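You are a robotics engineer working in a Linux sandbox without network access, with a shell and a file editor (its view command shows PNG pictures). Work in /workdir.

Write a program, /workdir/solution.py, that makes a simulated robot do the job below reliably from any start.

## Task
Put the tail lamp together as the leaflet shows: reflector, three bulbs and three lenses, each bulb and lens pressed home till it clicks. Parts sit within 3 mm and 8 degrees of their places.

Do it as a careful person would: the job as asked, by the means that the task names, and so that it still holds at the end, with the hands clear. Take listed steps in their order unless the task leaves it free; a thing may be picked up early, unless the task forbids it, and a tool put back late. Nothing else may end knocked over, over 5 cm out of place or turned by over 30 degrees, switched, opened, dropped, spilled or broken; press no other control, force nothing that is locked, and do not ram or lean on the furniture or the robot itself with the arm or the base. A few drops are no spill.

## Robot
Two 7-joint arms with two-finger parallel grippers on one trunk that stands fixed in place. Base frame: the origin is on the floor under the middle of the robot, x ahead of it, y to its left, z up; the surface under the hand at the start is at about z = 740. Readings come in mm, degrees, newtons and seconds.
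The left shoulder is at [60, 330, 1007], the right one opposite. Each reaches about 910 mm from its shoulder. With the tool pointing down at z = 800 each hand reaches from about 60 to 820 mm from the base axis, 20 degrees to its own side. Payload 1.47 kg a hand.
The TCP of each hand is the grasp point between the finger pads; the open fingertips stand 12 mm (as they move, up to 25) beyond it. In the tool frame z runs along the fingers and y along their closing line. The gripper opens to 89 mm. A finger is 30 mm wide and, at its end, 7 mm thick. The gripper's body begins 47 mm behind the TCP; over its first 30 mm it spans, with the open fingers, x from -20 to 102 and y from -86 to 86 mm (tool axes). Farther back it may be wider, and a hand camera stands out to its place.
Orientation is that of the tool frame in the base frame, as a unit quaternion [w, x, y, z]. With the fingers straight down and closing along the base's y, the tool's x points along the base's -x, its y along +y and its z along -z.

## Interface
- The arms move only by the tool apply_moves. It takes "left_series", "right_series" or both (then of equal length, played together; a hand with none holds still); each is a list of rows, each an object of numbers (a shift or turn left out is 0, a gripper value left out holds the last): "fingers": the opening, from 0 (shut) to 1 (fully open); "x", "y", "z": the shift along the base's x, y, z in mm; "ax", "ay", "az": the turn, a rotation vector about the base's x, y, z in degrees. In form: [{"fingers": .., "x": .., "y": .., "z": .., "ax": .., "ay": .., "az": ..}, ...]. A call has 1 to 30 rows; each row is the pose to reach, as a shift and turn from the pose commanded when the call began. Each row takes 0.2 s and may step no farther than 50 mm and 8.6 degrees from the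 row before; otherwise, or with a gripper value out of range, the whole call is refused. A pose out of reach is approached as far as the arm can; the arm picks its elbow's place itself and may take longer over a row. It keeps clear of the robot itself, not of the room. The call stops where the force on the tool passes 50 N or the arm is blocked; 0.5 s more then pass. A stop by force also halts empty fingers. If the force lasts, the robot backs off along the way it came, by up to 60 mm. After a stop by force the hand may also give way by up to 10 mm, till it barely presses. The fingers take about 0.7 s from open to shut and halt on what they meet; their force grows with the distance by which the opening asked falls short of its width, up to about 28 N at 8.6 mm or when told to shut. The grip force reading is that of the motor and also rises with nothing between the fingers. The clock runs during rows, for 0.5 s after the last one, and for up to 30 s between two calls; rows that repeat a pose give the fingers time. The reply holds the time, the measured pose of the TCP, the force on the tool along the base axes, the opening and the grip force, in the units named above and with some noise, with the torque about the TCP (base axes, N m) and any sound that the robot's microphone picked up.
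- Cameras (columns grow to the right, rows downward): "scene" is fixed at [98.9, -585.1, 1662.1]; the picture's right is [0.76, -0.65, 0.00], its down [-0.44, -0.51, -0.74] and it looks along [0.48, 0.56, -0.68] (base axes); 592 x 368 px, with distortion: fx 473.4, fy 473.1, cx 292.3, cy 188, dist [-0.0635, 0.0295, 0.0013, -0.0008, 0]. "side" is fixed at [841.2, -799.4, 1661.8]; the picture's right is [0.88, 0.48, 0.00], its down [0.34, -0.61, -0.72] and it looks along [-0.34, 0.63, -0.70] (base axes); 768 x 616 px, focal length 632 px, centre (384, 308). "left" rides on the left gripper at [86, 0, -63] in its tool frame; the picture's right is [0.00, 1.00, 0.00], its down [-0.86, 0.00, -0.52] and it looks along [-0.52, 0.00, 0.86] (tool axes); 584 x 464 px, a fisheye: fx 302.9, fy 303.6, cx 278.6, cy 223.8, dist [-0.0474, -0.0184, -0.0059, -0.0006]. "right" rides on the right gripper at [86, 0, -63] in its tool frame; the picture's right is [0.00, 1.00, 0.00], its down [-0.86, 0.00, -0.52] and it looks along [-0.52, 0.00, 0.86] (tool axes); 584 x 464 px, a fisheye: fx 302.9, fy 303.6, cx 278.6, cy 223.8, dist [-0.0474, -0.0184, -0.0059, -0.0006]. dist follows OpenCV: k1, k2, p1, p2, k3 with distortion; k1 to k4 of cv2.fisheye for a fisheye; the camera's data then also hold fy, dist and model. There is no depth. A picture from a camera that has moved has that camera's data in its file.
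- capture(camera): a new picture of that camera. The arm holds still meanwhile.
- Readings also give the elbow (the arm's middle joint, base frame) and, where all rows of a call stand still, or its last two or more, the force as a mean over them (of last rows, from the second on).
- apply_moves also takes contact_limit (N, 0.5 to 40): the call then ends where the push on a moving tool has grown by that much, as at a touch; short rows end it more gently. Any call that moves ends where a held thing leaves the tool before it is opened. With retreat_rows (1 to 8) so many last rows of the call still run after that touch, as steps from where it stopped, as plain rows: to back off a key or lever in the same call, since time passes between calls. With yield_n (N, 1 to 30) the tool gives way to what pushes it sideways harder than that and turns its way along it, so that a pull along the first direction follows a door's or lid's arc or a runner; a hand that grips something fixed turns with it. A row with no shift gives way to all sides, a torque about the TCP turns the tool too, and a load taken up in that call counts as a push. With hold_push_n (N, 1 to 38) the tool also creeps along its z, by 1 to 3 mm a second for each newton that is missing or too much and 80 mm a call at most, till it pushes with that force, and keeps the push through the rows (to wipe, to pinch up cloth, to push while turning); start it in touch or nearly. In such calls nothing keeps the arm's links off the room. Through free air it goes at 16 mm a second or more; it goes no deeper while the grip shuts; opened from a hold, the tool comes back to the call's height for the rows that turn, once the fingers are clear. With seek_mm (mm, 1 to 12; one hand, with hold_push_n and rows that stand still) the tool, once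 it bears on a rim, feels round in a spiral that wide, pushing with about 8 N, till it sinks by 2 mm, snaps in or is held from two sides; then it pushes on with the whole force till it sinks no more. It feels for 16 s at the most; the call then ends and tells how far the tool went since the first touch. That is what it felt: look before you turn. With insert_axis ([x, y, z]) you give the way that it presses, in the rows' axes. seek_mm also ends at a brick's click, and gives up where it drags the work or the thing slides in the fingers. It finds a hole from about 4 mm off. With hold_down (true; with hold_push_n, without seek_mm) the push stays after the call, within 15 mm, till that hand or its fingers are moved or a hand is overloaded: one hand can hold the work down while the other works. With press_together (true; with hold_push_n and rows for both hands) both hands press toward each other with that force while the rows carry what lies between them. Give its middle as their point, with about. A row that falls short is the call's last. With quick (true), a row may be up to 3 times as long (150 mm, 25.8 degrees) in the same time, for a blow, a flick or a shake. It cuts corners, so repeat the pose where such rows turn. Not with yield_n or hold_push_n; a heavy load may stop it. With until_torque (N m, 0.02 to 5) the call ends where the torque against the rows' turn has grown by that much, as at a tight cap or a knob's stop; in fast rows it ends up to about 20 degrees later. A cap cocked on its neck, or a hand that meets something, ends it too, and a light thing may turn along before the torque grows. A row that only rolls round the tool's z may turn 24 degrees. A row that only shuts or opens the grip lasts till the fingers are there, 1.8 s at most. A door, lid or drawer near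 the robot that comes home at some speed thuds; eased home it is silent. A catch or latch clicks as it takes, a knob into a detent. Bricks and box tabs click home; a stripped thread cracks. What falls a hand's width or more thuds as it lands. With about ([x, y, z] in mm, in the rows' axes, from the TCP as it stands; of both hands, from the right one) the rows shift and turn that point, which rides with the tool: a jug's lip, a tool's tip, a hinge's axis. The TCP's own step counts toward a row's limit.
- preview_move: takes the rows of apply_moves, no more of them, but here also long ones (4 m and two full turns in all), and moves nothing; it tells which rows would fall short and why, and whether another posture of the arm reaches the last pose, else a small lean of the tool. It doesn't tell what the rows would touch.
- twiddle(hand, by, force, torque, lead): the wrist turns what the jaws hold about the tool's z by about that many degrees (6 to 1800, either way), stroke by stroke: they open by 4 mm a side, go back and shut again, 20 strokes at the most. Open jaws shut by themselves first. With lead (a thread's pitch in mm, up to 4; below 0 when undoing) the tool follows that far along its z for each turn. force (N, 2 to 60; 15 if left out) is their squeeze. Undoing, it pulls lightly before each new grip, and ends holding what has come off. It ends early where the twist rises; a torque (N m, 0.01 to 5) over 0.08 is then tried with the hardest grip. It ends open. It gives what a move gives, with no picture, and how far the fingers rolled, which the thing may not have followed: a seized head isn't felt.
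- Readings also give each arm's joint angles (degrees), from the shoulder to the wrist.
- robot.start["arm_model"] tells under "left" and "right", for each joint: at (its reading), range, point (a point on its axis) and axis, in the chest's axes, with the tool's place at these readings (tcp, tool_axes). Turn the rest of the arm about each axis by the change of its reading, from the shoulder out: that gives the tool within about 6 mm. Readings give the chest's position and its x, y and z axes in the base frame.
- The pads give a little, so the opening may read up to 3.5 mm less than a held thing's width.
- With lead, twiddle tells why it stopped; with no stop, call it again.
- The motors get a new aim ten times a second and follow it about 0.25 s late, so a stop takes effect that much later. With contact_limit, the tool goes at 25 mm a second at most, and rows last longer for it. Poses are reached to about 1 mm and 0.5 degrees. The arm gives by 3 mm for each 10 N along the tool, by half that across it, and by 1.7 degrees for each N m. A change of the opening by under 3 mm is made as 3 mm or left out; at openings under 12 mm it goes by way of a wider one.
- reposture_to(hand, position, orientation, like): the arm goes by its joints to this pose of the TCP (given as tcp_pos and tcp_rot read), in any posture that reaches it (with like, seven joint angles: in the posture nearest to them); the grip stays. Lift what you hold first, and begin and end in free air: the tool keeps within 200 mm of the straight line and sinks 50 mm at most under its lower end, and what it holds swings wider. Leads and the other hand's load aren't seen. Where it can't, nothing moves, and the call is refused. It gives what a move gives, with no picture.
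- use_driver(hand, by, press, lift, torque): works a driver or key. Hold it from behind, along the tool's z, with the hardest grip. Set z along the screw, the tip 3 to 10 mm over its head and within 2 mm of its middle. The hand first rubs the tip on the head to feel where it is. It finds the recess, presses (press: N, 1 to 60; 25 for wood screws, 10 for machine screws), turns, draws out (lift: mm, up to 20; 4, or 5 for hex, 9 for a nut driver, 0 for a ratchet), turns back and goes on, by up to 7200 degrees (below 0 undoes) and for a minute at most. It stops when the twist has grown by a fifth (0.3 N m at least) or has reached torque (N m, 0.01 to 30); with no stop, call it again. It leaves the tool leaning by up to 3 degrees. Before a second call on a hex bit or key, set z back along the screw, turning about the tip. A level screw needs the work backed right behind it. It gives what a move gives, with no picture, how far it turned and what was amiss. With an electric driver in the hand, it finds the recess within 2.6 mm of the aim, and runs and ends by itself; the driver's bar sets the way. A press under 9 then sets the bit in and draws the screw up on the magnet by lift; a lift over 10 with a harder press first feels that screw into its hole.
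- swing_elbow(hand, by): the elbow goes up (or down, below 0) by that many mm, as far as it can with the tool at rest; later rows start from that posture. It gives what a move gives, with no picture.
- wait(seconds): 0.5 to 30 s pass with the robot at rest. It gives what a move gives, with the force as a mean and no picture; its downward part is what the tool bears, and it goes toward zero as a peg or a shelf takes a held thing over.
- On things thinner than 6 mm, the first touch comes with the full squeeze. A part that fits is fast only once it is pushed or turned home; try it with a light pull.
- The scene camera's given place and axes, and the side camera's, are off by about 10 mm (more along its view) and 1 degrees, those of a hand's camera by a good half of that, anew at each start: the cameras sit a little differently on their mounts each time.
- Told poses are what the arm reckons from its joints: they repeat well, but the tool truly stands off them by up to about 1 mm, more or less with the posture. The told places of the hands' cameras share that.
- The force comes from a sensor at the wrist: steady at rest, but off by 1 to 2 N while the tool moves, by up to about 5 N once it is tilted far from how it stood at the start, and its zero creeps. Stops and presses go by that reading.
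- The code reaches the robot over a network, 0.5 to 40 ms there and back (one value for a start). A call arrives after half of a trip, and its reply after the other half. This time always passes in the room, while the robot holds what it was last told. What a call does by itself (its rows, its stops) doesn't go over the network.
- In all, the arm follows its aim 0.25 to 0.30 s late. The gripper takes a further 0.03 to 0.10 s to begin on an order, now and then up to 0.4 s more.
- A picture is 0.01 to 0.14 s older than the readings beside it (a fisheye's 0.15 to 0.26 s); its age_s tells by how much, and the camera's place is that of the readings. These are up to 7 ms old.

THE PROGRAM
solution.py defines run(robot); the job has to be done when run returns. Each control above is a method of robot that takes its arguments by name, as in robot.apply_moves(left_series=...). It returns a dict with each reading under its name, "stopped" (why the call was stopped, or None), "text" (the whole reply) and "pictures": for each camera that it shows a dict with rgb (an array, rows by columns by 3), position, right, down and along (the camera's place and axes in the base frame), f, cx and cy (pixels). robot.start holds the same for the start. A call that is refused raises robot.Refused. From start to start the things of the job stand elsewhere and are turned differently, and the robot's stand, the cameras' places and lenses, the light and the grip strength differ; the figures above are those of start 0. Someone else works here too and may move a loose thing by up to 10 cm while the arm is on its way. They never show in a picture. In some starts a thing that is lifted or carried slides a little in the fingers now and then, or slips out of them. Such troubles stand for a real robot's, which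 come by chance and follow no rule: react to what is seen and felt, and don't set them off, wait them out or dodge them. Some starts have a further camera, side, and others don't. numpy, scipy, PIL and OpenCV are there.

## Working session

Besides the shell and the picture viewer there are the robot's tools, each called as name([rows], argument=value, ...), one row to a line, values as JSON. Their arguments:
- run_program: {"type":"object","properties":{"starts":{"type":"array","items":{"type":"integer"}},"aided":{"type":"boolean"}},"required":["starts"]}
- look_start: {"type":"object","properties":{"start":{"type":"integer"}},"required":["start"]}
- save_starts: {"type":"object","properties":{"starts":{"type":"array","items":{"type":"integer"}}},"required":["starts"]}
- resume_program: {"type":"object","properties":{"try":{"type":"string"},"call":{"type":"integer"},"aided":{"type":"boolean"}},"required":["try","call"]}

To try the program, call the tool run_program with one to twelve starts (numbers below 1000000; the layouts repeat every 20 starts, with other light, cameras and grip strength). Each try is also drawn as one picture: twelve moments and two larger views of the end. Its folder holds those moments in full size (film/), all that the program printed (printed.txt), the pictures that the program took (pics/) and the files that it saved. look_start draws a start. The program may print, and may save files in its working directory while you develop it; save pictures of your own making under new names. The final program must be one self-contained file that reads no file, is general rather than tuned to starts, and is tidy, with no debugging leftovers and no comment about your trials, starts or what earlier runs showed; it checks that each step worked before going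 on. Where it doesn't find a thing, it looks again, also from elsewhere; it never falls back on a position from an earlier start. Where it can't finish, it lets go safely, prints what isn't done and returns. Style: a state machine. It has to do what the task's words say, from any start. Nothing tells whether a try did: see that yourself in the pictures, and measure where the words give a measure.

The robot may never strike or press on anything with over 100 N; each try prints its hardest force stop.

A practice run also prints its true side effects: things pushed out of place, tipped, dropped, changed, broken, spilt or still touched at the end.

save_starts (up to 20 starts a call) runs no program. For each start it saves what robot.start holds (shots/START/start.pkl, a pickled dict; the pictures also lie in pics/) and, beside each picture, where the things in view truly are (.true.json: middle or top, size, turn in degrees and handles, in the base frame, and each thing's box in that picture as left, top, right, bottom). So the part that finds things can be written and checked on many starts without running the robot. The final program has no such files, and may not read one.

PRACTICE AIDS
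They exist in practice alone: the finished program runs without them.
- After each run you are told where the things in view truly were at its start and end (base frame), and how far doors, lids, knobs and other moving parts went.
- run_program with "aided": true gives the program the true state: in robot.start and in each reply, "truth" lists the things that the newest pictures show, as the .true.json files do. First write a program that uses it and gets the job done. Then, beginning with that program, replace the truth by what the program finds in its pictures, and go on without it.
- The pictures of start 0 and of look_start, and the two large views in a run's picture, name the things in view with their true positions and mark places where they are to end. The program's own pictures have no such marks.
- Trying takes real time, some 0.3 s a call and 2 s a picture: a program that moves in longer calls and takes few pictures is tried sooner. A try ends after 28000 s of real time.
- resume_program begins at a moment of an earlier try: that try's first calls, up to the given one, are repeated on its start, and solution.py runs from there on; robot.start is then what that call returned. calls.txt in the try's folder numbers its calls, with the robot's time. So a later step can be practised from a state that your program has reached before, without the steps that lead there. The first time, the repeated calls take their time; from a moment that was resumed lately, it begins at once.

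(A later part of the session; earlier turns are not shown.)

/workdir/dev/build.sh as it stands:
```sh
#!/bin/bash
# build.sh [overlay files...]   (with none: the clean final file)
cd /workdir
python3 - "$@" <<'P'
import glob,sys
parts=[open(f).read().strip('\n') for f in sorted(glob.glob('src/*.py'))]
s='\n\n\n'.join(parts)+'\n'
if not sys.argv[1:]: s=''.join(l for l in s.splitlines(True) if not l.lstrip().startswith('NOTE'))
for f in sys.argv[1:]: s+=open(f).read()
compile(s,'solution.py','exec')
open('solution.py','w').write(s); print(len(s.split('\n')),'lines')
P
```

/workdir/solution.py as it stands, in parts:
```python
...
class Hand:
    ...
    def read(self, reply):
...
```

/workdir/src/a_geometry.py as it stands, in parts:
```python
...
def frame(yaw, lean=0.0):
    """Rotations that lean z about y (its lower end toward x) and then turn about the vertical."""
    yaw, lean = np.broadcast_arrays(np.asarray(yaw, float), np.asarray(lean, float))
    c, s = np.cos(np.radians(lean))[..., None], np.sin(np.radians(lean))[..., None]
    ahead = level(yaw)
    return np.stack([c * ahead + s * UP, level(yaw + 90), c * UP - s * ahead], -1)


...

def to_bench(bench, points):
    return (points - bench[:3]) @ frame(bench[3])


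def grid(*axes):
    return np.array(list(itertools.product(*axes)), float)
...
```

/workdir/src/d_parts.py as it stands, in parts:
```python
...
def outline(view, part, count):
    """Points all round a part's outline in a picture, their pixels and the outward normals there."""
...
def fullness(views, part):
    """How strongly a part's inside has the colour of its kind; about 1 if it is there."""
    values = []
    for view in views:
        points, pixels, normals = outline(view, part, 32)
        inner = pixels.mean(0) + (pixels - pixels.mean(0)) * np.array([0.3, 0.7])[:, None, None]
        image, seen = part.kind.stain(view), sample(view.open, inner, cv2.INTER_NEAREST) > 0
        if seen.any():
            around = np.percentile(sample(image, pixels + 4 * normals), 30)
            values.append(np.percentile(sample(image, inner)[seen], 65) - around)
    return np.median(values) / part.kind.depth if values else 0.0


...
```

```bash
cd /workdir; cat src/f_hand.py src/g_plan.py
```

```text
# ---------------------------------------------------------------- the arms

UPPER_ARM, FOREARM = 297.7, 351.2


class Trouble(Exception):
    """A step did not go as planned."""


class Hand:
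    """One arm: its readings, what it can reach, and how it moves."""

    def __init__(self, robot, side):
        self.robot, self.side = robot, side
        self.sign = 1 if side == "left" else -1
        start = robot.start
        shoulder = start["arm_model"][side]["point"][0]
        self.shoulder = np.array(start["chest position"]) + shoulder @ np.array(start["chest axes"])
        self.mount = np.zeros(6)
        self.bench = self.load = None
        self.bounds, self.mishaps = [], []
        self.parked = False
        self.clicks = 0
        self.picture = start["pictures"][side]
        twist = 180 + self.sign * start[side + "_joint angles"][6]
        self.pose = np.array([0, 0, 0, twist + bearing(start[side + "_tcp_pos"] - self.shoulder), 0])
        self.read(start)
        self.wish, self.aim, self.aim_axes = self.pose, self.pose, self.axes

    def read(self, reply):
        value = lambda name: np.array(reply[f"{self.side}_{name}"], float)
        self.position, self.force, self.opening = value("tcp_pos"), value("force"), float(value("width"))
        self.joints = value("joint angles")
        self.axes = Rotation.from_quat(np.roll(value("tcp_rot"), -1)).as_matrix()
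        yaw = self.pose[3] + wrap(bearing(self.axes[:, 1]) - 90 - self.pose[3])
        self.pose = np.array([*self.position, yaw, np.degrees(np.arctan2(-self.axes[2, 0], -self.axes[2, 2]))])
        self.stopped = reply.get("stopped")
        self.clicks += "snap" in str(reply.get("heard"))

    def view(self):
        """A picture, taken once the arm has come to rest."""
        self.read(self.robot.wait(seconds=0.5))
        self.picture = self.robot.capture(camera=self.side)["pictures"][self.side]
        return View(self.picture, self.position, self.axes, self.opening, self.mount, self.bench)

    def posture(self, poses):
        """With the elbow straight up: the wrist's distance, its forward bend, the tool's twist, the joints."""
        tool = tool_axes(poses)
        along = tool[..., 2]
        forearm = flange = poses[..., :3] - 247 * along - self.shoulder
        outward = 0
        for _ in range(7):
            outward = unit(0.5 * outward + unit(forearm - along * dot(forearm, along)[..., None]))
            wrist = flange - 76 * outward
            stretch = np.linalg.norm(wrist, axis=-1)
            slope, heading = np.degrees(np.arcsin(wrist[..., 2] / stretch)), bearing(wrist)
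            rise = slope - triangle_angle(stretch, FOREARM, UPPER_ARM) - 12.75
            forearm_axes = frame(heading, rise)
            forearm = forearm_axes[..., 0]
        lean = 79.85 - slope - triangle_angle(stretch, UPPER_ARM, FOREARM)
        ahead, aside, above = (dot(along, forearm_axes[..., k]) for k in range(3))
        twist = np.degrees(np.arctan2(-dot(outward, tool[..., 1]), -dot(outward, tool[..., 0])))
        twist = poses[..., 3] - heading + wrap(twist - poses[..., 3] + heading)
        joints = np.stack([-self.sign * heading, lean, 0 * lean, 90 - rise - lean,
                           -self.sign * np.degrees(np.arctan2(aside, -above)), np.degrees(np.arccos(ahead)),
                           self.sign * (twist - 180)], -1)
        return stretch, np.degrees(np.arcsin(-above)), twist, joints

    def forward(self, joints):
        """The tool's positions and axes at these rows of joint angles."""
        model = self.robot.start["arm_model"][self.side]
        positions, axes = np.array(model["tcp"]), np.array(model["tool_axes"]).T
        for k in range(6, -1, -1):
            turn = Rotation.from_rotvec(np.outer(joints[:, k] - model["at"][k], model["axis"][k]), degrees=True)
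            positions, axes = turn.apply(positions - model["point"][k]) + model["point"][k], turn.as_matrix() @ axes
        return positions - model["point"][0] + self.shoulder, axes

    def ease(self, poses):
        """How far these poses are from the arm's limits, in mm or half degrees; below 0 is beyond them."""
        stretch, bend, twist, _ = self.posture(poses)
        return np.minimum.reduce([638 - stretch, stretch - 240, 2 * (bend - 12), 2 * (166 - np.abs(twist - 180))])

    def dislike(self, poses):
        """How much these poses are like ones at which something has gone wrong."""
        cost = np.zeros(len(poses))
        for pose in self.mishaps:
            cost += 8 * np.exp(-((poses - pose) ** 2 @ [1 / 40 ** 2, 1 / 40 ** 2, 0, 1 / 25 ** 2, 1 / 12 ** 2]))
        return cost

    def resting_place(self, bench):
        """Where the hand waits: drawn back and to its own side."""
        away = bearing(bench[:3] - self.shoulder) + (22 if self.sign > 0 else -45)
        twist = 35 if self.posture(self.pose)[2] < 180 else 325
        return np.r_[(self.shoulder + 340 * level(away))[:2], bench[2] + 210, away + twist, 0]

    def unwound(self, poses):
        """The same poses, with the yaws counted so that the last joint stays in its range."""
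        poses = poses.copy()
        poses[..., 3] -= 360 * np.floor(self.posture(poses)[2] / 360)
        return poses

    def raised(self, pose, lift):
        """The way straight up from a pose; it bends toward the shoulder where the arm is too short."""
        poses = np.vstack([pose, line(pose, pose + [0, 0, lift, 0, 0], 20.0)])
        for _ in range(4):
            excess = np.maximum(self.posture(poses)[0] - 638, 0)
            poses[1:, :3] -= excess[1:, None] * level(bearing(pose[:3] - self.shoulder))
        return poses

    def shape(self):
        points = hand_shape(self.opening)
        return points if self.load is None else np.vstack([points, self.load.surface()])

    def hold(self, part):
        self.load = part.seen_from(self.position, self.axes)

    def held(self):
        return self.load.carried_by(self.position, self.axes)

    def pose_for(self, goal):
        """The pose that brings the held part to a goal."""
        return regrasp(self.aim, self.load.carried_by(self.aim[:3], tool_axes(self.aim)), goal)

    def take_in(self, reply, aim, may_touch=False):
        """Note the reply to a move and the pose from which the next rows will count."""
        self.parked = False
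        self.pose = aim
        self.read(reply)
        self.aim = self.pose if self.stopped else aim
        self.aim_axes = self.axes if self.stopped and may_touch else tool_axes(self.aim)
        if self.load is not None and self.opening < 0.6 * self.load.kind.width:
            name, self.load = self.load.kind.name, None
            raise Trouble(f"the {name} slipped out of the fingers")
        if self.stopped and not may_touch:
            raise Trouble(f"the {self.side} hand was stopped on its way")

    def follow(self, path, **options):
        """Go through these poses, one a row, and come to rest at the last."""
        path, self.wish = np.vstack([line(self.aim, path[0], 45.0), path[1:], path[-1]]), path[-1]
        for piece in np.array_split(path, -(-len(path) // 30)):
            turns = Rotation.from_matrix(tool_axes(piece) @ self.aim_axes.T).as_rotvec(degrees=True)
            rows = [dict(zip(("x", "y", "z", "ax", "ay", "az"), row))
                    for row in np.c_[piece[:, :3] - self.aim[:3], turns].tolist()]
            self.take_in(self.robot.apply_moves(**{self.side + "_series": rows}, **options), piece[-1], bool(options))
            if self.stopped:
                return

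    def move(self, goal, step=15.0):
        """A straight move through free air, made up once for the play in the joints."""
        self.follow(line(self.aim, goal, step))
        miss = goal[:3] - self.position
        if np.linalg.norm(miss) > 8:
            raise Trouble(f"the {self.side} hand doesn't get there")
        if np.linalg.norm(miss[:2]) > 1:
            self.nudge(0.7 * miss)

    def sink(self, depth, limit, step):
        """Go straight down, slowly, till the hand touches something; returns whether it did."""
        self.follow(line(self.aim, self.aim - [0, 0, depth, 0, 0], step), contact_limit=limit)
        return bool(self.stopped)

    def nudge(self, shift, twist=0.0):
        """A small step of the aim, also in touch; the twist is about the upright through the held part."""
        arm = self.position - self.held().foot if twist else np.zeros(3)
        self.follow(np.tile(self.aim + [*(shift + frame(twist) @ arm - arm), twist, 0], (2, 1)))

    def rise(self, lift):
        self.follow(self.raised(self.pose, lift)[1:])

    def relax(self):
        """Stop pushing: aim at where the hand is."""
        self.follow(line(self.aim, self.pose, 8.0))

    def swing_to(self, goal):
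        """Go by the joints to a pose in free air, with the elbow straight up; in stages where the arm won't at once."""
        self.wish = goal
        poses, joints = np.linspace(self.pose, goal, 4), np.linspace(self.joints, self.posture(goal)[3], 4)
        positions, axes = self.forward(joints)
        poses[:3, :3], axes[3] = positions[:3], tool_axes(goal)

        def go_to(stage):
            orientation = np.roll(Rotation.from_matrix(axes[stage]).as_quat(), 1)
            self.take_in(self.robot.reposture_to(hand=self.side, position=poses[stage, :3].tolist(),
                                                 orientation=orientation.tolist(), like=joints[stage].tolist()), poses[stage])

        try:
            go_to(3)
        except self.robot.Refused:
            for stage in (1, 2, 3):
                go_to(stage)

    def travel(self, goal, obstacles):
        """Up, across and down to a pose, no higher than the obstacles ask for."""
        shape, routes, self.wish = self.shape(), [], goal
        obstacles = obstacles + [Block(goal, TABLE_Z + 35, (3000, 3000))]
        for height in min(self.pose[2], goal[2]) + np.arange(0, 300, 20):
            up, down = (self.raised(pose, max(0, height - pose[2])) for pose in (self.pose, goal))
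            first = self.joints + self.posture(up[-1])[3] - self.posture(self.pose)[3]
            positions, axes = self.forward(np.linspace(first, self.posture(down[-1])[3], 25))
            clearance = distance_to(obstacles, shape @ np.swapaxes(axes, 1, 2) + positions[:, None]).min()
            routes.append((min(clearance, 25), up, down[::-1]))
            if clearance > 25:
                break
        clearance, up, down = max(routes, key=lambda route: route[0])
        if clearance < 5:
            raise Trouble(f"the {self.side} hand has no free way")
        if up[-1, 2] > up[0, 2] + 1:
            self.follow(up[1:])
        self.swing_to(down[0])
        if down[0, 2] > goal[2] + 1:
            self.follow(down[1:])

    def open_to(self, width):
        rows = [{"fingers": float(np.clip(width / FULL_OPENING, 0, 1))}]
        self.read(self.robot.apply_moves(**{self.side + "_series": rows}))

    def viewpoints(self, target, spots, obstacles, elevations, distances, margin):
        """The poses, clear of the obstacles, from which the camera sees these spots round a target.

        Each comes with its bearing, elevation, distance and the tool's yaw off that bearing.
        """
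        sights = grid(np.arange(0, 360, 12), elevations, distances, (-24, 0, 24), np.arange(-40, 41, 10))
        eyes = target - sights[:, 2:3] * frame(sights[:, 0], -sights[:, 1])[..., 0]
        poses = np.c_[eyes, sights[:, 0] + sights[:, 3], sights[:, 4]]
        poses[:, :3] -= tool_axes(poses) @ CAMERA_AT
        poses = self.unwound(poses)
        own = View(self.picture, np.zeros(3), np.eye(3), FULL_OPENING, self.mount)
        good = (self.ease(poses) > 4) & own.sees((spots - poses[:, None, :3]) @ tool_axes(poses)).all(1)
        good[good] = in_sight(eyes[good, None], spots, obstacles).all(1)
        good[good] = distance_to(obstacles + self.bounds, from_tool(poses[good], hand_shape(FULL_OPENING))).min(1) > margin
        return poses[good], sights[good, :4]


def line(start, goal, step):
    """The poses after start up to goal, at most this many mm and 7 degrees apart."""
    change = goal - start
    count = int(np.ceil(max(np.linalg.norm(change[:3]) / step, np.linalg.norm(change[3:]) / 7, 1)))
    return start + np.arange(1, count + 1)[:, None] / count * change
# ---------------------------------------------------------------- choosing a grasp

FINGER_ROOMS = (12.0, 7.0)
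HOVER = 30.0
PAD_OVER_TABLE = 1.5


@dataclass
class Grips:
    """Tool poses at which the pads close on this width of a part, and how unwelcome each is."""
    poses: np.ndarray
    width: float
    costs: np.ndarray


@dataclass
class Transfer:
    """How a hand takes a part to a goal: a step's place on the lamp or, with no step, one on the table."""
    hand: Hand
    part: Part
    goal: Part
    pick: np.ndarray
    place: np.ndarray
    width: float
    opening: float
    merit: float
    step: tuple = None


def pad_poses(points, yaws, pitches, across, width):
    """Poses with the pads' lowest corner as high as these points, which lie so far across the pads."""
    slant = np.sin(np.radians(pitches))
    poses = np.c_[points + np.outer(PAD_HALF_WIDTH * np.abs(slant) - across * slant, UP), yaws, pitches]
    axes = tool_axes(poses)
    poses[:, :3] -= across[:, None] * axes[..., 0] + tip_reach(width) * axes[..., 2]
    return poses


def pitch_costs(pitches):
    return 0.15 * np.abs(pitches) + 0.002 * pitches ** 2


def upright_grips(part):
    """Grips of a standing part, as low as its place on the lamp allows."""
    kind = part.kind
    turns, pitches, aside = grid(np.arange(0, 360, 180 if kind.boxy else 7.5), np.arange(-40, 41, 5), (0, -7, 7)).T
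    across = np.clip(pitches / 3 + aside, -9, 9)
    poses = pad_poses(part.foot + kind.grip * UP, part.yaw + turns, pitches, across, kind.width)
    return [Grips(poses, kind.width, pitch_costs(pitches) + 0.4 * np.abs(aside))]


def righting_grips(bulb):
    """Grips of a lying bulb that lean toward its blade, so that the hand can stand it up on the table."""
    pitches = np.array([30.0, 35, 40, 45, -45, -50, -55, -60])
    points = bulb.place(np.outer(PAD_HALF_WIDTH * np.cos(np.radians(pitches)) + 3.5, UP))
    points[:, 2] = bulb.surface()[:, 2].min() + PAD_OVER_TABLE
    poses = pad_poses(points, bulb.yaw + 180 * (pitches < 0), pitches, 0 * pitches, bulb.kind.width)
    return [Grips(poses, bulb.kind.width, 0.1 * np.abs(np.abs(pitches) - 45))]


def lifting_grips(bulb):
    """Grips of a lying bulb, across it, by its ends or in between, that only serve to lay it elsewhere."""
    kind, grips = bulb.kind, []
    point = np.r_[bulb.place(0.56 * kind.height * UP)[:2], bulb.surface()[:, 2].min() + PAD_OVER_TABLE]
    for askew in range(0, 91, 15):
        turns = np.unique(np.array([askew, -askew, 180 + askew, 180 - askew]) % 360)
        turns, pitches, across = grid(turns, np.arange(-40, 41, 10), (-11, -6, 0, 6, 11)).T
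        poses = pad_poses(point, bulb.yaw + turns, pitches, across, kind.width)
        slant = np.sin(np.radians(pitches))
        deep = PAD_HALF_WIDTH * np.abs(slant) - across * slant < kind.radius - 4
        width = kind.width + (kind.height + 3 - kind.width) * min(1.0, 1.2 * np.sin(np.radians(askew)))
        costs = pitch_costs(pitches) + 0.3 * np.abs(across) + np.interp(askew, [0, 15, 45, 60, 90], [0, 1, 25, 25, 10])
        grips.append(Grips(poses[deep], width, costs[deep]))
    return grips


def grip_merits(hand, poses, opening, part, support, others):
    """Room and ease of these poses round a part; minus infinity where one won't do."""
    ease = np.minimum(hand.ease(poses), hand.ease(poses + [0, 0, HOVER, 0, 0]))
    merits = np.full(len(poses), -np.inf)
    pads, body = (from_tool(poses[ease > 0], piece) for piece in hand_pieces(opening))
    others = others + hand.bounds
    near = [obstacle for obstacle in others if obstacle.distance(part.middle) < 110]
    room = np.minimum(distance_to(near, pads).min(1), distance_to(support + others + [part.block()], body).min(1) - 2)
    fits = (room > 1.5) & (distance_to(support, pads).min(1) > 1)
    merits[ease > 0] = np.where(fits, 1.5 * np.minimum(room, 8) + 0.3 * np.minimum(ease[ease > 0], 24), -np.inf)
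    return merits - hand.dislike(poses)


def best_transfer(hand, part, grips, goals, lamp, others):
    """The best way for a hand to take a part by one of these grips to one of these goals, or None.

    The lamp's obstacles begin with the table; the pads may come close to the rest only at a goal on the lamp.
    """
    on_table = lamp[:1], lamp[1:] + others
    at_goal = (lamp, others) if goals[0].foot[2] > TABLE_Z + BOARD_TOP else on_table
    best = None
    for room, grip in itertools.product(FINGER_ROOMS, grips):
        if best and best.merit > 4 and room < FINGER_ROOMS[0]:
            break
        opening, picks = grip.width + room, hand.unwound(grip.poses)
        costs = grip.costs + FINGER_ROOMS[0] - room
        at_pick = grip_merits(hand, picks, opening, part, *on_table)
        keep = np.argsort(costs - at_pick)[:np.isfinite(at_pick).sum()]
        if len(goals) > 4:
            keep = keep[np.unique(picks[keep, 4], return_index=True)[1]]
        for goal in goals if len(keep) else []:
            places = hand.unwound(regrasp(picks[keep], part, goal))
            at_place = grip_merits(hand, places, opening, goal, *at_goal)
            merits = np.minimum(at_pick[keep], at_place) + 0.2 * (at_pick[keep] + at_place) - costs[keep]
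            merits -= 0.004 * np.abs(picks[keep, 3] - places[:, 3])
            k = merits.argmax()
            if merits[k] > (best.merit if best else -np.inf):
                best = Transfer(hand, part, goal, picks[keep[k]], places[k], grip.width, opening, merits[k])
    return best


def merit_of(transfer):
    return transfer.merit if transfer else -100.0


def free_spots(bench, kind, obstacles, count):
    """Roomy points of the table near the lamp, well apart, in the bench's frame."""
    spots = grid(np.arange(-110, 101, 10), np.arange(-280, 311, 10), [0])
    room = distance_to(obstacles[1:], from_bench(bench, spots) + 8 * UP) - np.hypot(*kind.half) - kind.radius
    scores = np.where(room > 12, np.minimum(room, 60) - 0.02 * np.abs(spots[:, 1]) - 0.15 * np.abs(spots[:, 0] + 30), -np.inf)
    chosen = []
    while len(chosen) < count and np.isfinite(scores).any():
        chosen.append(spots[scores.argmax()])
        scores[np.linalg.norm(spots - chosen[-1], axis=1) < 70] = -np.inf
    return chosen
```

```bash
cd /workdir; sed -n 70,175p runs/027_start52/log.txt | cut -c1-200; cat dev/lib.py | head -40
```

```text
>> approach 60
61 110.5 go_to/swing_to/travel/park/use r [ 390.1 -412.4  949.8] F [0.3 0.1 0.4] M [-0.03  0.03 -0.01] w 88.8 j [ -12  -24   -2  143   -1   61 -144] 
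62 112.7 go_to/swing_to/travel/approach l [724.5 262.3 849.6] F [0.1 0.2 0.1] M [-0.01  0.02 -0.01] w 88.8 j [  5  44   0  73   5  61 114] 
63 113.7 view/sight/aim_grasp/approach l [724.1 262.5 849.4] F [-0.1 -0.1  0. ] M [ 0.   -0.01 -0.01] w 88.8 j [  5  44   0  73   5  60 114] 
64 capture 19
   # sight reflector [-0.21 -0.13  0.  ] 0.0 1.0
>> reach 64
65 115.0 open_to/reach l [724.2 262.5 849.5] F [-0.1 -0.1  0. ] M [ 0.01 -0.02  0.  ] w 56.0 j [  5  44   0  73   5  60 114] 
66 116.1 reach l [723.7 262.4 809.8] F [-0.3  0.   0.3] M [-0.01 -0.04  0.  ] w 56.0 j [  5  47   0  75   6  56 114] 
67 117.3 move/reach l [723.5 262.4 786.1] F [0.  0.4 0.2] M [-0.05 -0.01  0.  ] w 56.0 j [  5  49  -1  76   6  53 114] 
68 118.3 view/sight/aim_grasp/reach l [723.7 262.4 786.5] F [-0.1  0.3  0.3] M [-0.05 -0.03  0.  ] w 56.0 j [  5  49  -1  76   6  53 114] 
69 capture 20
   # sight reflector [ 0.41 -0.67  0.  ] 0.0 0.67
70 120.2 reach l [724.3 262.  768.9] F [-0.1  0.1  0.4] M [-0.01 -0.02  0.  ] w 56.0 j [  5  51  -1  76   6  52 114] 
71 121.2 view/sight/aim_grasp/reach l [724.5 262.  769.3] F [-0.1  0.2  0.3] M [-0.03 -0.02  0.  ] w 56.0 j [  5  51  -1  76   6  52 114] 
72 capture 21
   # sight reflector [-0.21 -0.03  0.  ] 0.0 0.64
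>> grip 72
73 122.8 open_to/grip l [724.3 261.7 769.2] F [-0.1  0.2  0.3] M [-0.03 -0.02  0.  ] w 43.2 j [  5  51  -1  76   6  52 114] 
>> carry 73
74 124.7 travel/carry l [723.9 262.  869.7] F [-0.3  0.   0. ] M [-0.01 -0.05 -0.01] w 43.2 j [  6  43  -2  72   6  63 114] 
75 125.8 go_to/swing_to/travel/carry l [689.4  50.  869. ] F [ 0.4 -0.1 -0.1] M [ 0.    0.05 -0.01] w 43.2 j [ 23  47  -1  65   4  64 134] 
76 127.0 travel/carry l [689.4  50.5 839.1] F [-0.2  0.2 -0.1] M [-0.04 -0.03  0.  ] w 43.2 j [ 24  49  -1  67   5  61 133] 
77 127.9 move/carry l [689.4  50.4 839.3] F [-0.3  0.1  0. ] M [-0.02 -0.05  0.  ] w 43.2 j [ 24  49  -1  67   5  61 133] 
>> seat 77
78 128.9 move/touch_down/seat l [689.4  50.5 839.3] F [-0.2  0.1  0. ] M [-0.03 -0.03  0.  ] w 43.2 j [ 24  49  -1  67   5  61 133] 
79 130.3 sink/touch_down/seat l [689.8  50.1 829.6] F [-0.2  0.2 -0.1] M [-0.03 -0.03  0.  ] w 43.2 j [ 24  50  -1  67   5  60 133] 
80 132.6 sink/touch_down/seat l [689.9  49.9 820.4] F [-0.2  0.3  0.8] M [-0.04 -0.03  0.  ] w 43.2 j [ 24  50  -1  68   5  59 133] 
   # touch (0, 0) 5.2 [ 0.25 -0.08  5.2 ]
>> press 80
81 133.8 nudge/lean/press l [690.2  49.8 820.3] F [-0.7  0.4  3.2] M [-0.03  0.01 -0.01] w 43.2 j [ 24  50  -1  68   5  58 133] 
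   # pressed reflector 0 [-0.5  0.3  3.2] 5.1 [ 0.64 -0.25  5.1 ]
82 134.8 relax/press l [690.2  49.8 820.4] F [0.  0.1 0.9] M [-0.03 -0.02  0.  ] w 43.2 j [ 24  50  -1  68   5  59 133] 
>> recover 82
83 136.1 rise/recover l [690.3  49.7 869.8] F [-0.3  0.1  0. ] M [-0.02 -0.04  0.  ] w 43.2 j [ 24  48  -1  64   5  65 134] 
>> carry 83
84 137.6 go_to/swing_to/travel/carry l [748.7 331.2 831.3] F [0.1 0.  0.1] M [0.   0.01 0.  ] w 43.2 j [ -1  51   0  64   6  63 109] 
85 138.8 travel/carry l [749.3 329.7 791.5] F [-0.2  0.   0.1] M [ 0.   -0.04 -0.01] w 43.2 j [ -1  54   0  65   6  59 108] 
86 139.8 move/carry l [749.2 329.7 791.6] F [-0.1  0.   0.2] M [ 0.   -0.03  0.  ] w 43.2 j [ -1  54   0  65   6  59 108] 
>> set_down 86
87 140.7 move/touch_down/set_down l [749.2 329.7 791.6] F [-0.2  0.   0.2] M [ 0.   -0.04 -0.01] w 43.2 j [ -1  54   0  65   6  59 108] 
88 142.5 sink/touch_down/set_down l [749.2 330.  773.3] F [-0.3  0.2  0. ] M [-0.03 -0.05  0.  ] w 43.2 j [ -1  56   0  65   6  57 108] 
89 144.2 sink/touch_down/set_down l [749.4 329.7 766.2] F [-0.1  0.2 -0.2] M [-0.04 -0.03 -0.01] w 43.2 j [ -1  56   0  65   6  56 108] 
   # touch (0, 0) -3.0 [ 0.23 -0.35 -3.  ]
90 145.4 sink/set_down l [749.3 330.  765.1] F [-0.3  0.2  0.4] M [-0.04 -0.04  0.  ] w 43.2 j [ -1  57  -1  65   6  56 108] 
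91 146.4 relax/set_down l [749.3 330.  765.1] F [-0.4  0.2  0.2] M [-0.03 -0.05  0.  ] w 43.2 j [ -1  57  -1  65   6  56 108] 
>> release 91
92 147.6 open_to/release l [749.3 330.  765.1] F [-0.2  0.2  0. ] M [-0.03 -0.05  0.  ] w 56.4 j [ -1  57  -1  65   6  56 108] 
93 149.1 rise/release l [749.4 330.4 835.4] F [-0.2  0.2  0.1] M [-0.03 -0.04 -0.01] w 56.4 j [ -1  51  -1  63   6  64 108] 
>> check 93
94 150.3 open_to/check l [749.4 330.4 835.4] F [-0.3  0.2  0.1] M [-0.04 -0.05  0.  ] w 88.8 j [ -1  51  -1  63   6  64 108] 
95 151.3 view/check l [749.4 330.4 835.4] F [-0.2  0.2  0. ] M [-0.04 -0.04  0.  ] w 88.8 j [ -1  51  -1  63   6  64 108] 
96 capture 22
   # check [-0.87  2.22  0.  ] 1.0
>> choose 96
>> decide 96
   # plan reflector left [748.21 331.71 769.54 210.08  -5.  ] [689.48  49.4  815.54 210.08  -5.  ] 56.0 26.08 True
>> approach 96
97 154.4 go_to/swing_to/travel/approach l [748.3 331.9 850. ] F [-0.1  0.3  0.1] M [-0.06 -0.01 -0.01] w 88.8 j [ 0 47  0 68 -3 60 32] 
98 155.5 view/sight/aim_grasp/approach l [748.2 331.8 849.7] F [-0.2  0.3  0. ] M [-0.04 -0.04 -0.01] w 88.8 j [ 0 47  0 68 -3 60 32] 
99 capture 23
   # sight reflector [-0.17  0.75  0.  ] 0.0 1.0
>> reach 99
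100 156.5 open_to/reach l [748.2 331.8 849.7] F [-0.1  0.3  0. ] M [-0.05 -0.02 -0.01] w 56.0 j [ 0 47  0 68 -3 60 32] 
101 157.7 reach l [747.8 332.1 809.2] F [-0.3  0.1  0.1] M [-0.02 -0.04 -0.01] w 56.0 j [ 0 50  0 70 -3 56 33] 
102 158.9 move/reach l [747.9 332.3 786.6] F [-0.2 -0.2  0.7] M [ 0.03 -0.01  0.  ] w 56.0 j [ 0 52  0 70 -3 53 33] 
103 159.9 view/sight/aim_grasp/reach l [747.8 332.3 786.7] F [-0.2 -0.1  0.4] M [ 0.01 -0.03  0.  ] w 56.0 j [ 0 52  0 71 -3 53 33] 
104 capture 24
   # sight reflector [-0.97 -0.52  0.  ] 0.0 0.83
105 161.8 reach l [746.8 331.6 769. ] F [-0.1  0.2  0.4] M [-0.04  0.    0.  ] w 56.0 j [ 1 53  0 71 -3 51 33] 
106 162.8 view/sight/aim_grasp/reach l [747.  331.6 769.3] F [-0.2  0.1  0.4] M [-0.02 -0.02  0.  ] w 56.0 j [ 1 53  0 71 -3 51 33] 
107 capture 25
   # sight reflector [0.4  0.09 0.  ] 0.0 0.73
>> grip 107
108 164.4 open_to/grip l [746.9 331.6 769.3] F [-0.1  0.1  0.4] M [-0.02 -0.01  0.  ] w 44.0 j [ 1 53  0 71 -3 51 33] 
>> carry 108
109 166.3 travel/carry l [747.1 331.7 870. ] F [-0.2  0.1 -0.1] M [-0.02 -0.04 -0.01] w 44.0 j [ 1 46  0 67 -3 63 32] 
110 167.7 go_to/swing_to/travel/carry l [689.2  48.5 868.8] F [-0.5  0.5  0.2] M [-0.07 -0.07 -0.01] w 43.6 j [25 48  1 63 -5 66 58] 
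111 168.9 travel/carry l [689.4  49.1 839.3] F [ 0.   0.1 -0.1] M [-0.02  0.    0.  ] w 43.6 j [25 50  1 65 -6 62 58] 
112 169.9 move/carry l [689.3  49.1 839.3] F [ 0.   0.  -0.2] M [-0.01  0.    0.  ] w 43.6 j [25 50  1 65 -6 62 58] 
>> seat 112
113 170.8 move/touch_down/seat l [689.3  49.1 839.3] F [-0.1  0.   0. ] M [ 0.   -0.01  0.  ] w 43.6 j [25 50  1 65 -6 62 58] 
114 172.2 sink/touch_down/seat l [689.1  49.3 829.5] F [-0.2  0.1  0. ] M [-0.02 -0.03 -0.01] w 43.6 j [25 50  1 66 -6 61 58] 
115 175.2 sink/touch_down/seat l [689.1  49.2 815.3] F [-0.2  0.1  0.7] M [-0.04 -0.02  0.  ] w 43.6 j [25 51  1 66 -6 60 58] 
   # touch (0, 0) -0.0 [ 0.17  0.16 -0.  ]
>> press 115
116 176.4 nudge/lean/press l [689.1  49.2 815.3] F [-1.7  0.7  3.5] M [-0.01  0.02  0.  ] w 43.6 j [25 51  1 66 -6 60 58] 
   # pressed reflector 0 [-1.6  0.7  3.5] -0.0 [ 0.23  0.17 -0.  ]
117 177.3 relax/press l [689.1  49.2 815.3] F [-0.2  0.1  0.6] M [-0.03 -0.03  0.  ] w 43.6 j [25 51  1 66 -6 60 58] 
>> release 117
118 178.3 open_to/release l [689.1  49.2 815.3] F [-0.2  0.1  0.3] M [-0.02 -0.01  0.  ] w 55.6 j [25 51  1 66 -6 60 58] 
119 179.9 rise/release l [689.3  49.2 885.9] F [0.  0.1 0.1] M [-0.01  0.    0.  ] w 55.6 j [25 48  1 61 -5 68 58] 
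>> check 119
120 181.1 open_to/check l [689.3  49.2 885.9] F [0.  0.1 0.1] M [-0.02  0.    0.  ] w 88.4 j [25 48  1 61 -5 68 58] 
121 182.1 view/check l [689.3  49.2 885.8] F [0.  0.1 0. ] M [-0.02  0.    0.  ] w 88.4 j [25 48  1 61 -5 68 58] 
122 capture 26
   # check [0.34 0.65 0.  ] 1.0
>> choose 122
>> inspect 122
123 185.2 go_to/swing_to/travel/park/use l [400.  318.5 949.8] F [0.2 0.  0.1] M [0.   0.02 0.  ] w 88.4 j [  0 -24   2 143   1  61 144] 
124 188.3 go_to/swing_to/travel/inspect r [ 672.7 -149.3  824.9] F [0.  0.4 0.1] M [-0.04  0.02 -0.02] w 88.8 j [ 28  38  -1  95 -53  50 -68] 
125 189.5 travel/inspect r [ 672.2 -149.   784.9] F [0.2 0.1 0.3] M [ 0.01  0.06 -0.02] w 88.8 j [ 28  42  -2  95 -55  47 -65] 
126 190.5 view/sight/inspect r [ 672.1 -149.1  785. ] F [0.3 0.3 0.4] M [-0.01  0.08 -0.04] w 88.8 j [ 28  42  -2  95 -55  47 -65] 
127 capture 27
   # sight stop bulb [-0.56  0.22 -0.2 ] 0.0 0.98
128 192.2 travel/inspect r [ 672.1 -148.9  857.6] F [ 0.4 -0.1  0. ] M [ 0.01  0.05 -0.02] w 88.8 j [ 27  34   0  95 -52  52 -71] 
import glob,pickle,json,sys,time
for f in sorted(glob.glob('/workdir/src/*.py')): exec(compile(open(f).read(),f,'exec'))
FOUND=[]
def NOTE(*a): print('  #',*a)
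def NOTE_FOUND(f): FOUND.append(f)
def start_view(d,h):
    q=d[h+'_tcp_rot']
    return View(d['pictures'][h],np.array(d[h+'_tcp_pos']),Rotation.from_quat([*q[1:],q[0]]).as_matrix(),d[h+'_width'],np.zeros(6))
def sheet(out,ims,cols,names=None):
    ims=[np.ascontiguousarray(np.clip(i if i.ndim==3 else np.dstack([i]*3),0,255).astype(np.uint8)[:,:,::-1]) for i in ims]
    if names:
        for i,n in zip(ims,names): cv2.putText(i,str(n),(3,14),0,0.5,(0,255,255),1)
    H=max(i.shape[0] for i in ims);W=max(i.shape[1] for i in ims)
    ims=[cv2.copyMakeBorder(i,0,H-i.shape[0],0,W-i.shape[1],0) for i in ims]
    while len(ims)%cols: ims.append(ims[0]*0)
    cv2.imwrite(out,np.vstack([np.hstack(ims[i:i+cols]) for i in range(0,len(ims),cols)]))
def load(run):
    r=pickle.load(open(glob.glob(f'/workdir/runs/{run}*/record.pkl')[0] if '*' in run else f'/workdir/runs/{run}/record.pkl','rb')); V=[]
    for i,d in enumerate(r['views']):
        v=View(dict(d['picture'],rgb=cv2.imdecode(d['png'],1)),d['position'],d['axes'],d['opening'],d['mount'],r['benches'][d['side']])
        v.side,v.tag,v.truth,v.pose,v.number,v.load,v.picture=d['side'],d['tag'],d['truth'],d['pose'],i,d['load'],d['picture']; V.append(v)
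    return V,r['benches']
def true_bench(s):
    s%=20
    if s in(3,13): return np.array([523.2,452.5,740,45])
    return np.array([690,{4:0,7:0,15:0,9:100}.get(s,50),740,0.])
np.set_printoptions(suppress=True,precision=2,linewidth=200)
SURVEYS=[r[14:] for r in sorted(glob.glob('/workdir/runs/011_*'))]+['012_start0','012_start1','012_start2','010_start0','010_start8','010_start13','009_start4']
def survey(run):
    V,B=load(run); s=int(run.split('start')[1]); T={}
    for v in V[:20]:
        for t in v.truth or []: T[(t['name'],tuple(t['centre']))]=t
    V=V[:next((i for i,v in enumerate(V) if 'approach' in v.tag),len(V))]; V=[v for v in V if 'calibrate' in v.tag or 'survey' in v.tag]
    for v in V: v.open=v.unhidden()
    return V,B['left'],list(T.values()),s
NAMES={REFLECTOR:'reflector bowl',STOP_BULB:'stop lamp bulb',TAIL_LENS:'tail lamp lens',INDICATOR_BULB:'indicator bulb',INDICATOR_LENS:'indicator lens',HOLDER:'bulb holder'}
KINDS={n:k for k,n in NAMES.items()}
def true_part(t): k=KINDS[t['name']]; return Part(k,np.array([*t['centre'][:2],740.]),frame(t['yaw']))
def crop(v,p,size=240,edges=True,img=None,pad=1.35):
    pts,px,n=outline(v,p,64); c=(px.min(0)+px.max(0))/2; r=max((px.max(0)-px.min(0)).max()/2*pad,14); k=size/(2*r)
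```

```bash
cd /workdir; cp -r src backup/src_027; dev/build.sh; grep -n "NOTE\|TRUE_\|truth\|open(" solution.py; python3 -m pyflakes solution.py 2>&1 | head; awk 'length>130' solution.py | wc -l; python3 - <<'P'
import ast,re
s=open('/workdir/solution.py').read(); t=ast.parse(s)
names=[n.name for n in ast.walk(t) if isinstance(n,(ast.FunctionDef,ast.ClassDef))]
names+=[x.id for n in t.body if isinstance(n,ast.Assign) for tg in n.targets for x in ast.walk(tg) if isinstance(x,ast.Name)]
for n in set(names):
    if len(re.findall(r'\b'+n+r'\b',s))<2: print('unused',n)
# unused locals
for f in ast.walk(t):
    if isinstance(f,ast.FunctionDef):
        st={x.id for x in ast.walk(f) if isinstance(x,ast.Name) and isinstance(x.ctx,ast.Store)}
        ld={x.id for x in ast.walk(f) if isinstance(x,ast.Name) and isinstance(x.ctx,ast.Load)}
        a={x.arg for x in f.args.args}
        if (st|a)-ld-{'_','self'}: print(f.name,(st|a)-ld-{'_','self'})
P
```

```text
1693 lines
python3.13: No module named pyflakes
0
unused to_bench
unused __post_init__
fullness {'points'}
```

```bash
cd /workdir; python3 - <<'P'
p='src/a_geometry.py'; s=open(p).read()
old='''def to_bench(bench, points):
    return (points - bench[:3]) @ frame(bench[3])


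'''
assert old in s; open(p,'w').write(s.replace(old,''))
p='src/d_parts.py'; s=open(p).read()
old="        points, pixels, normals = outline(view, part, 32)\n        inner"
assert old in s; open(p,'w').write(s.replace(old,"        _, pixels, normals = outline(view, part, 32)\n        inner"))
P
cat >> dev/lib.py <<'P'
def to_bench(bench, points): return (points - bench[:3]) @ frame(bench[3])
P
dev/build.sh; cp solution.py backup/clean_028.py
```

```text
1689 lines
```

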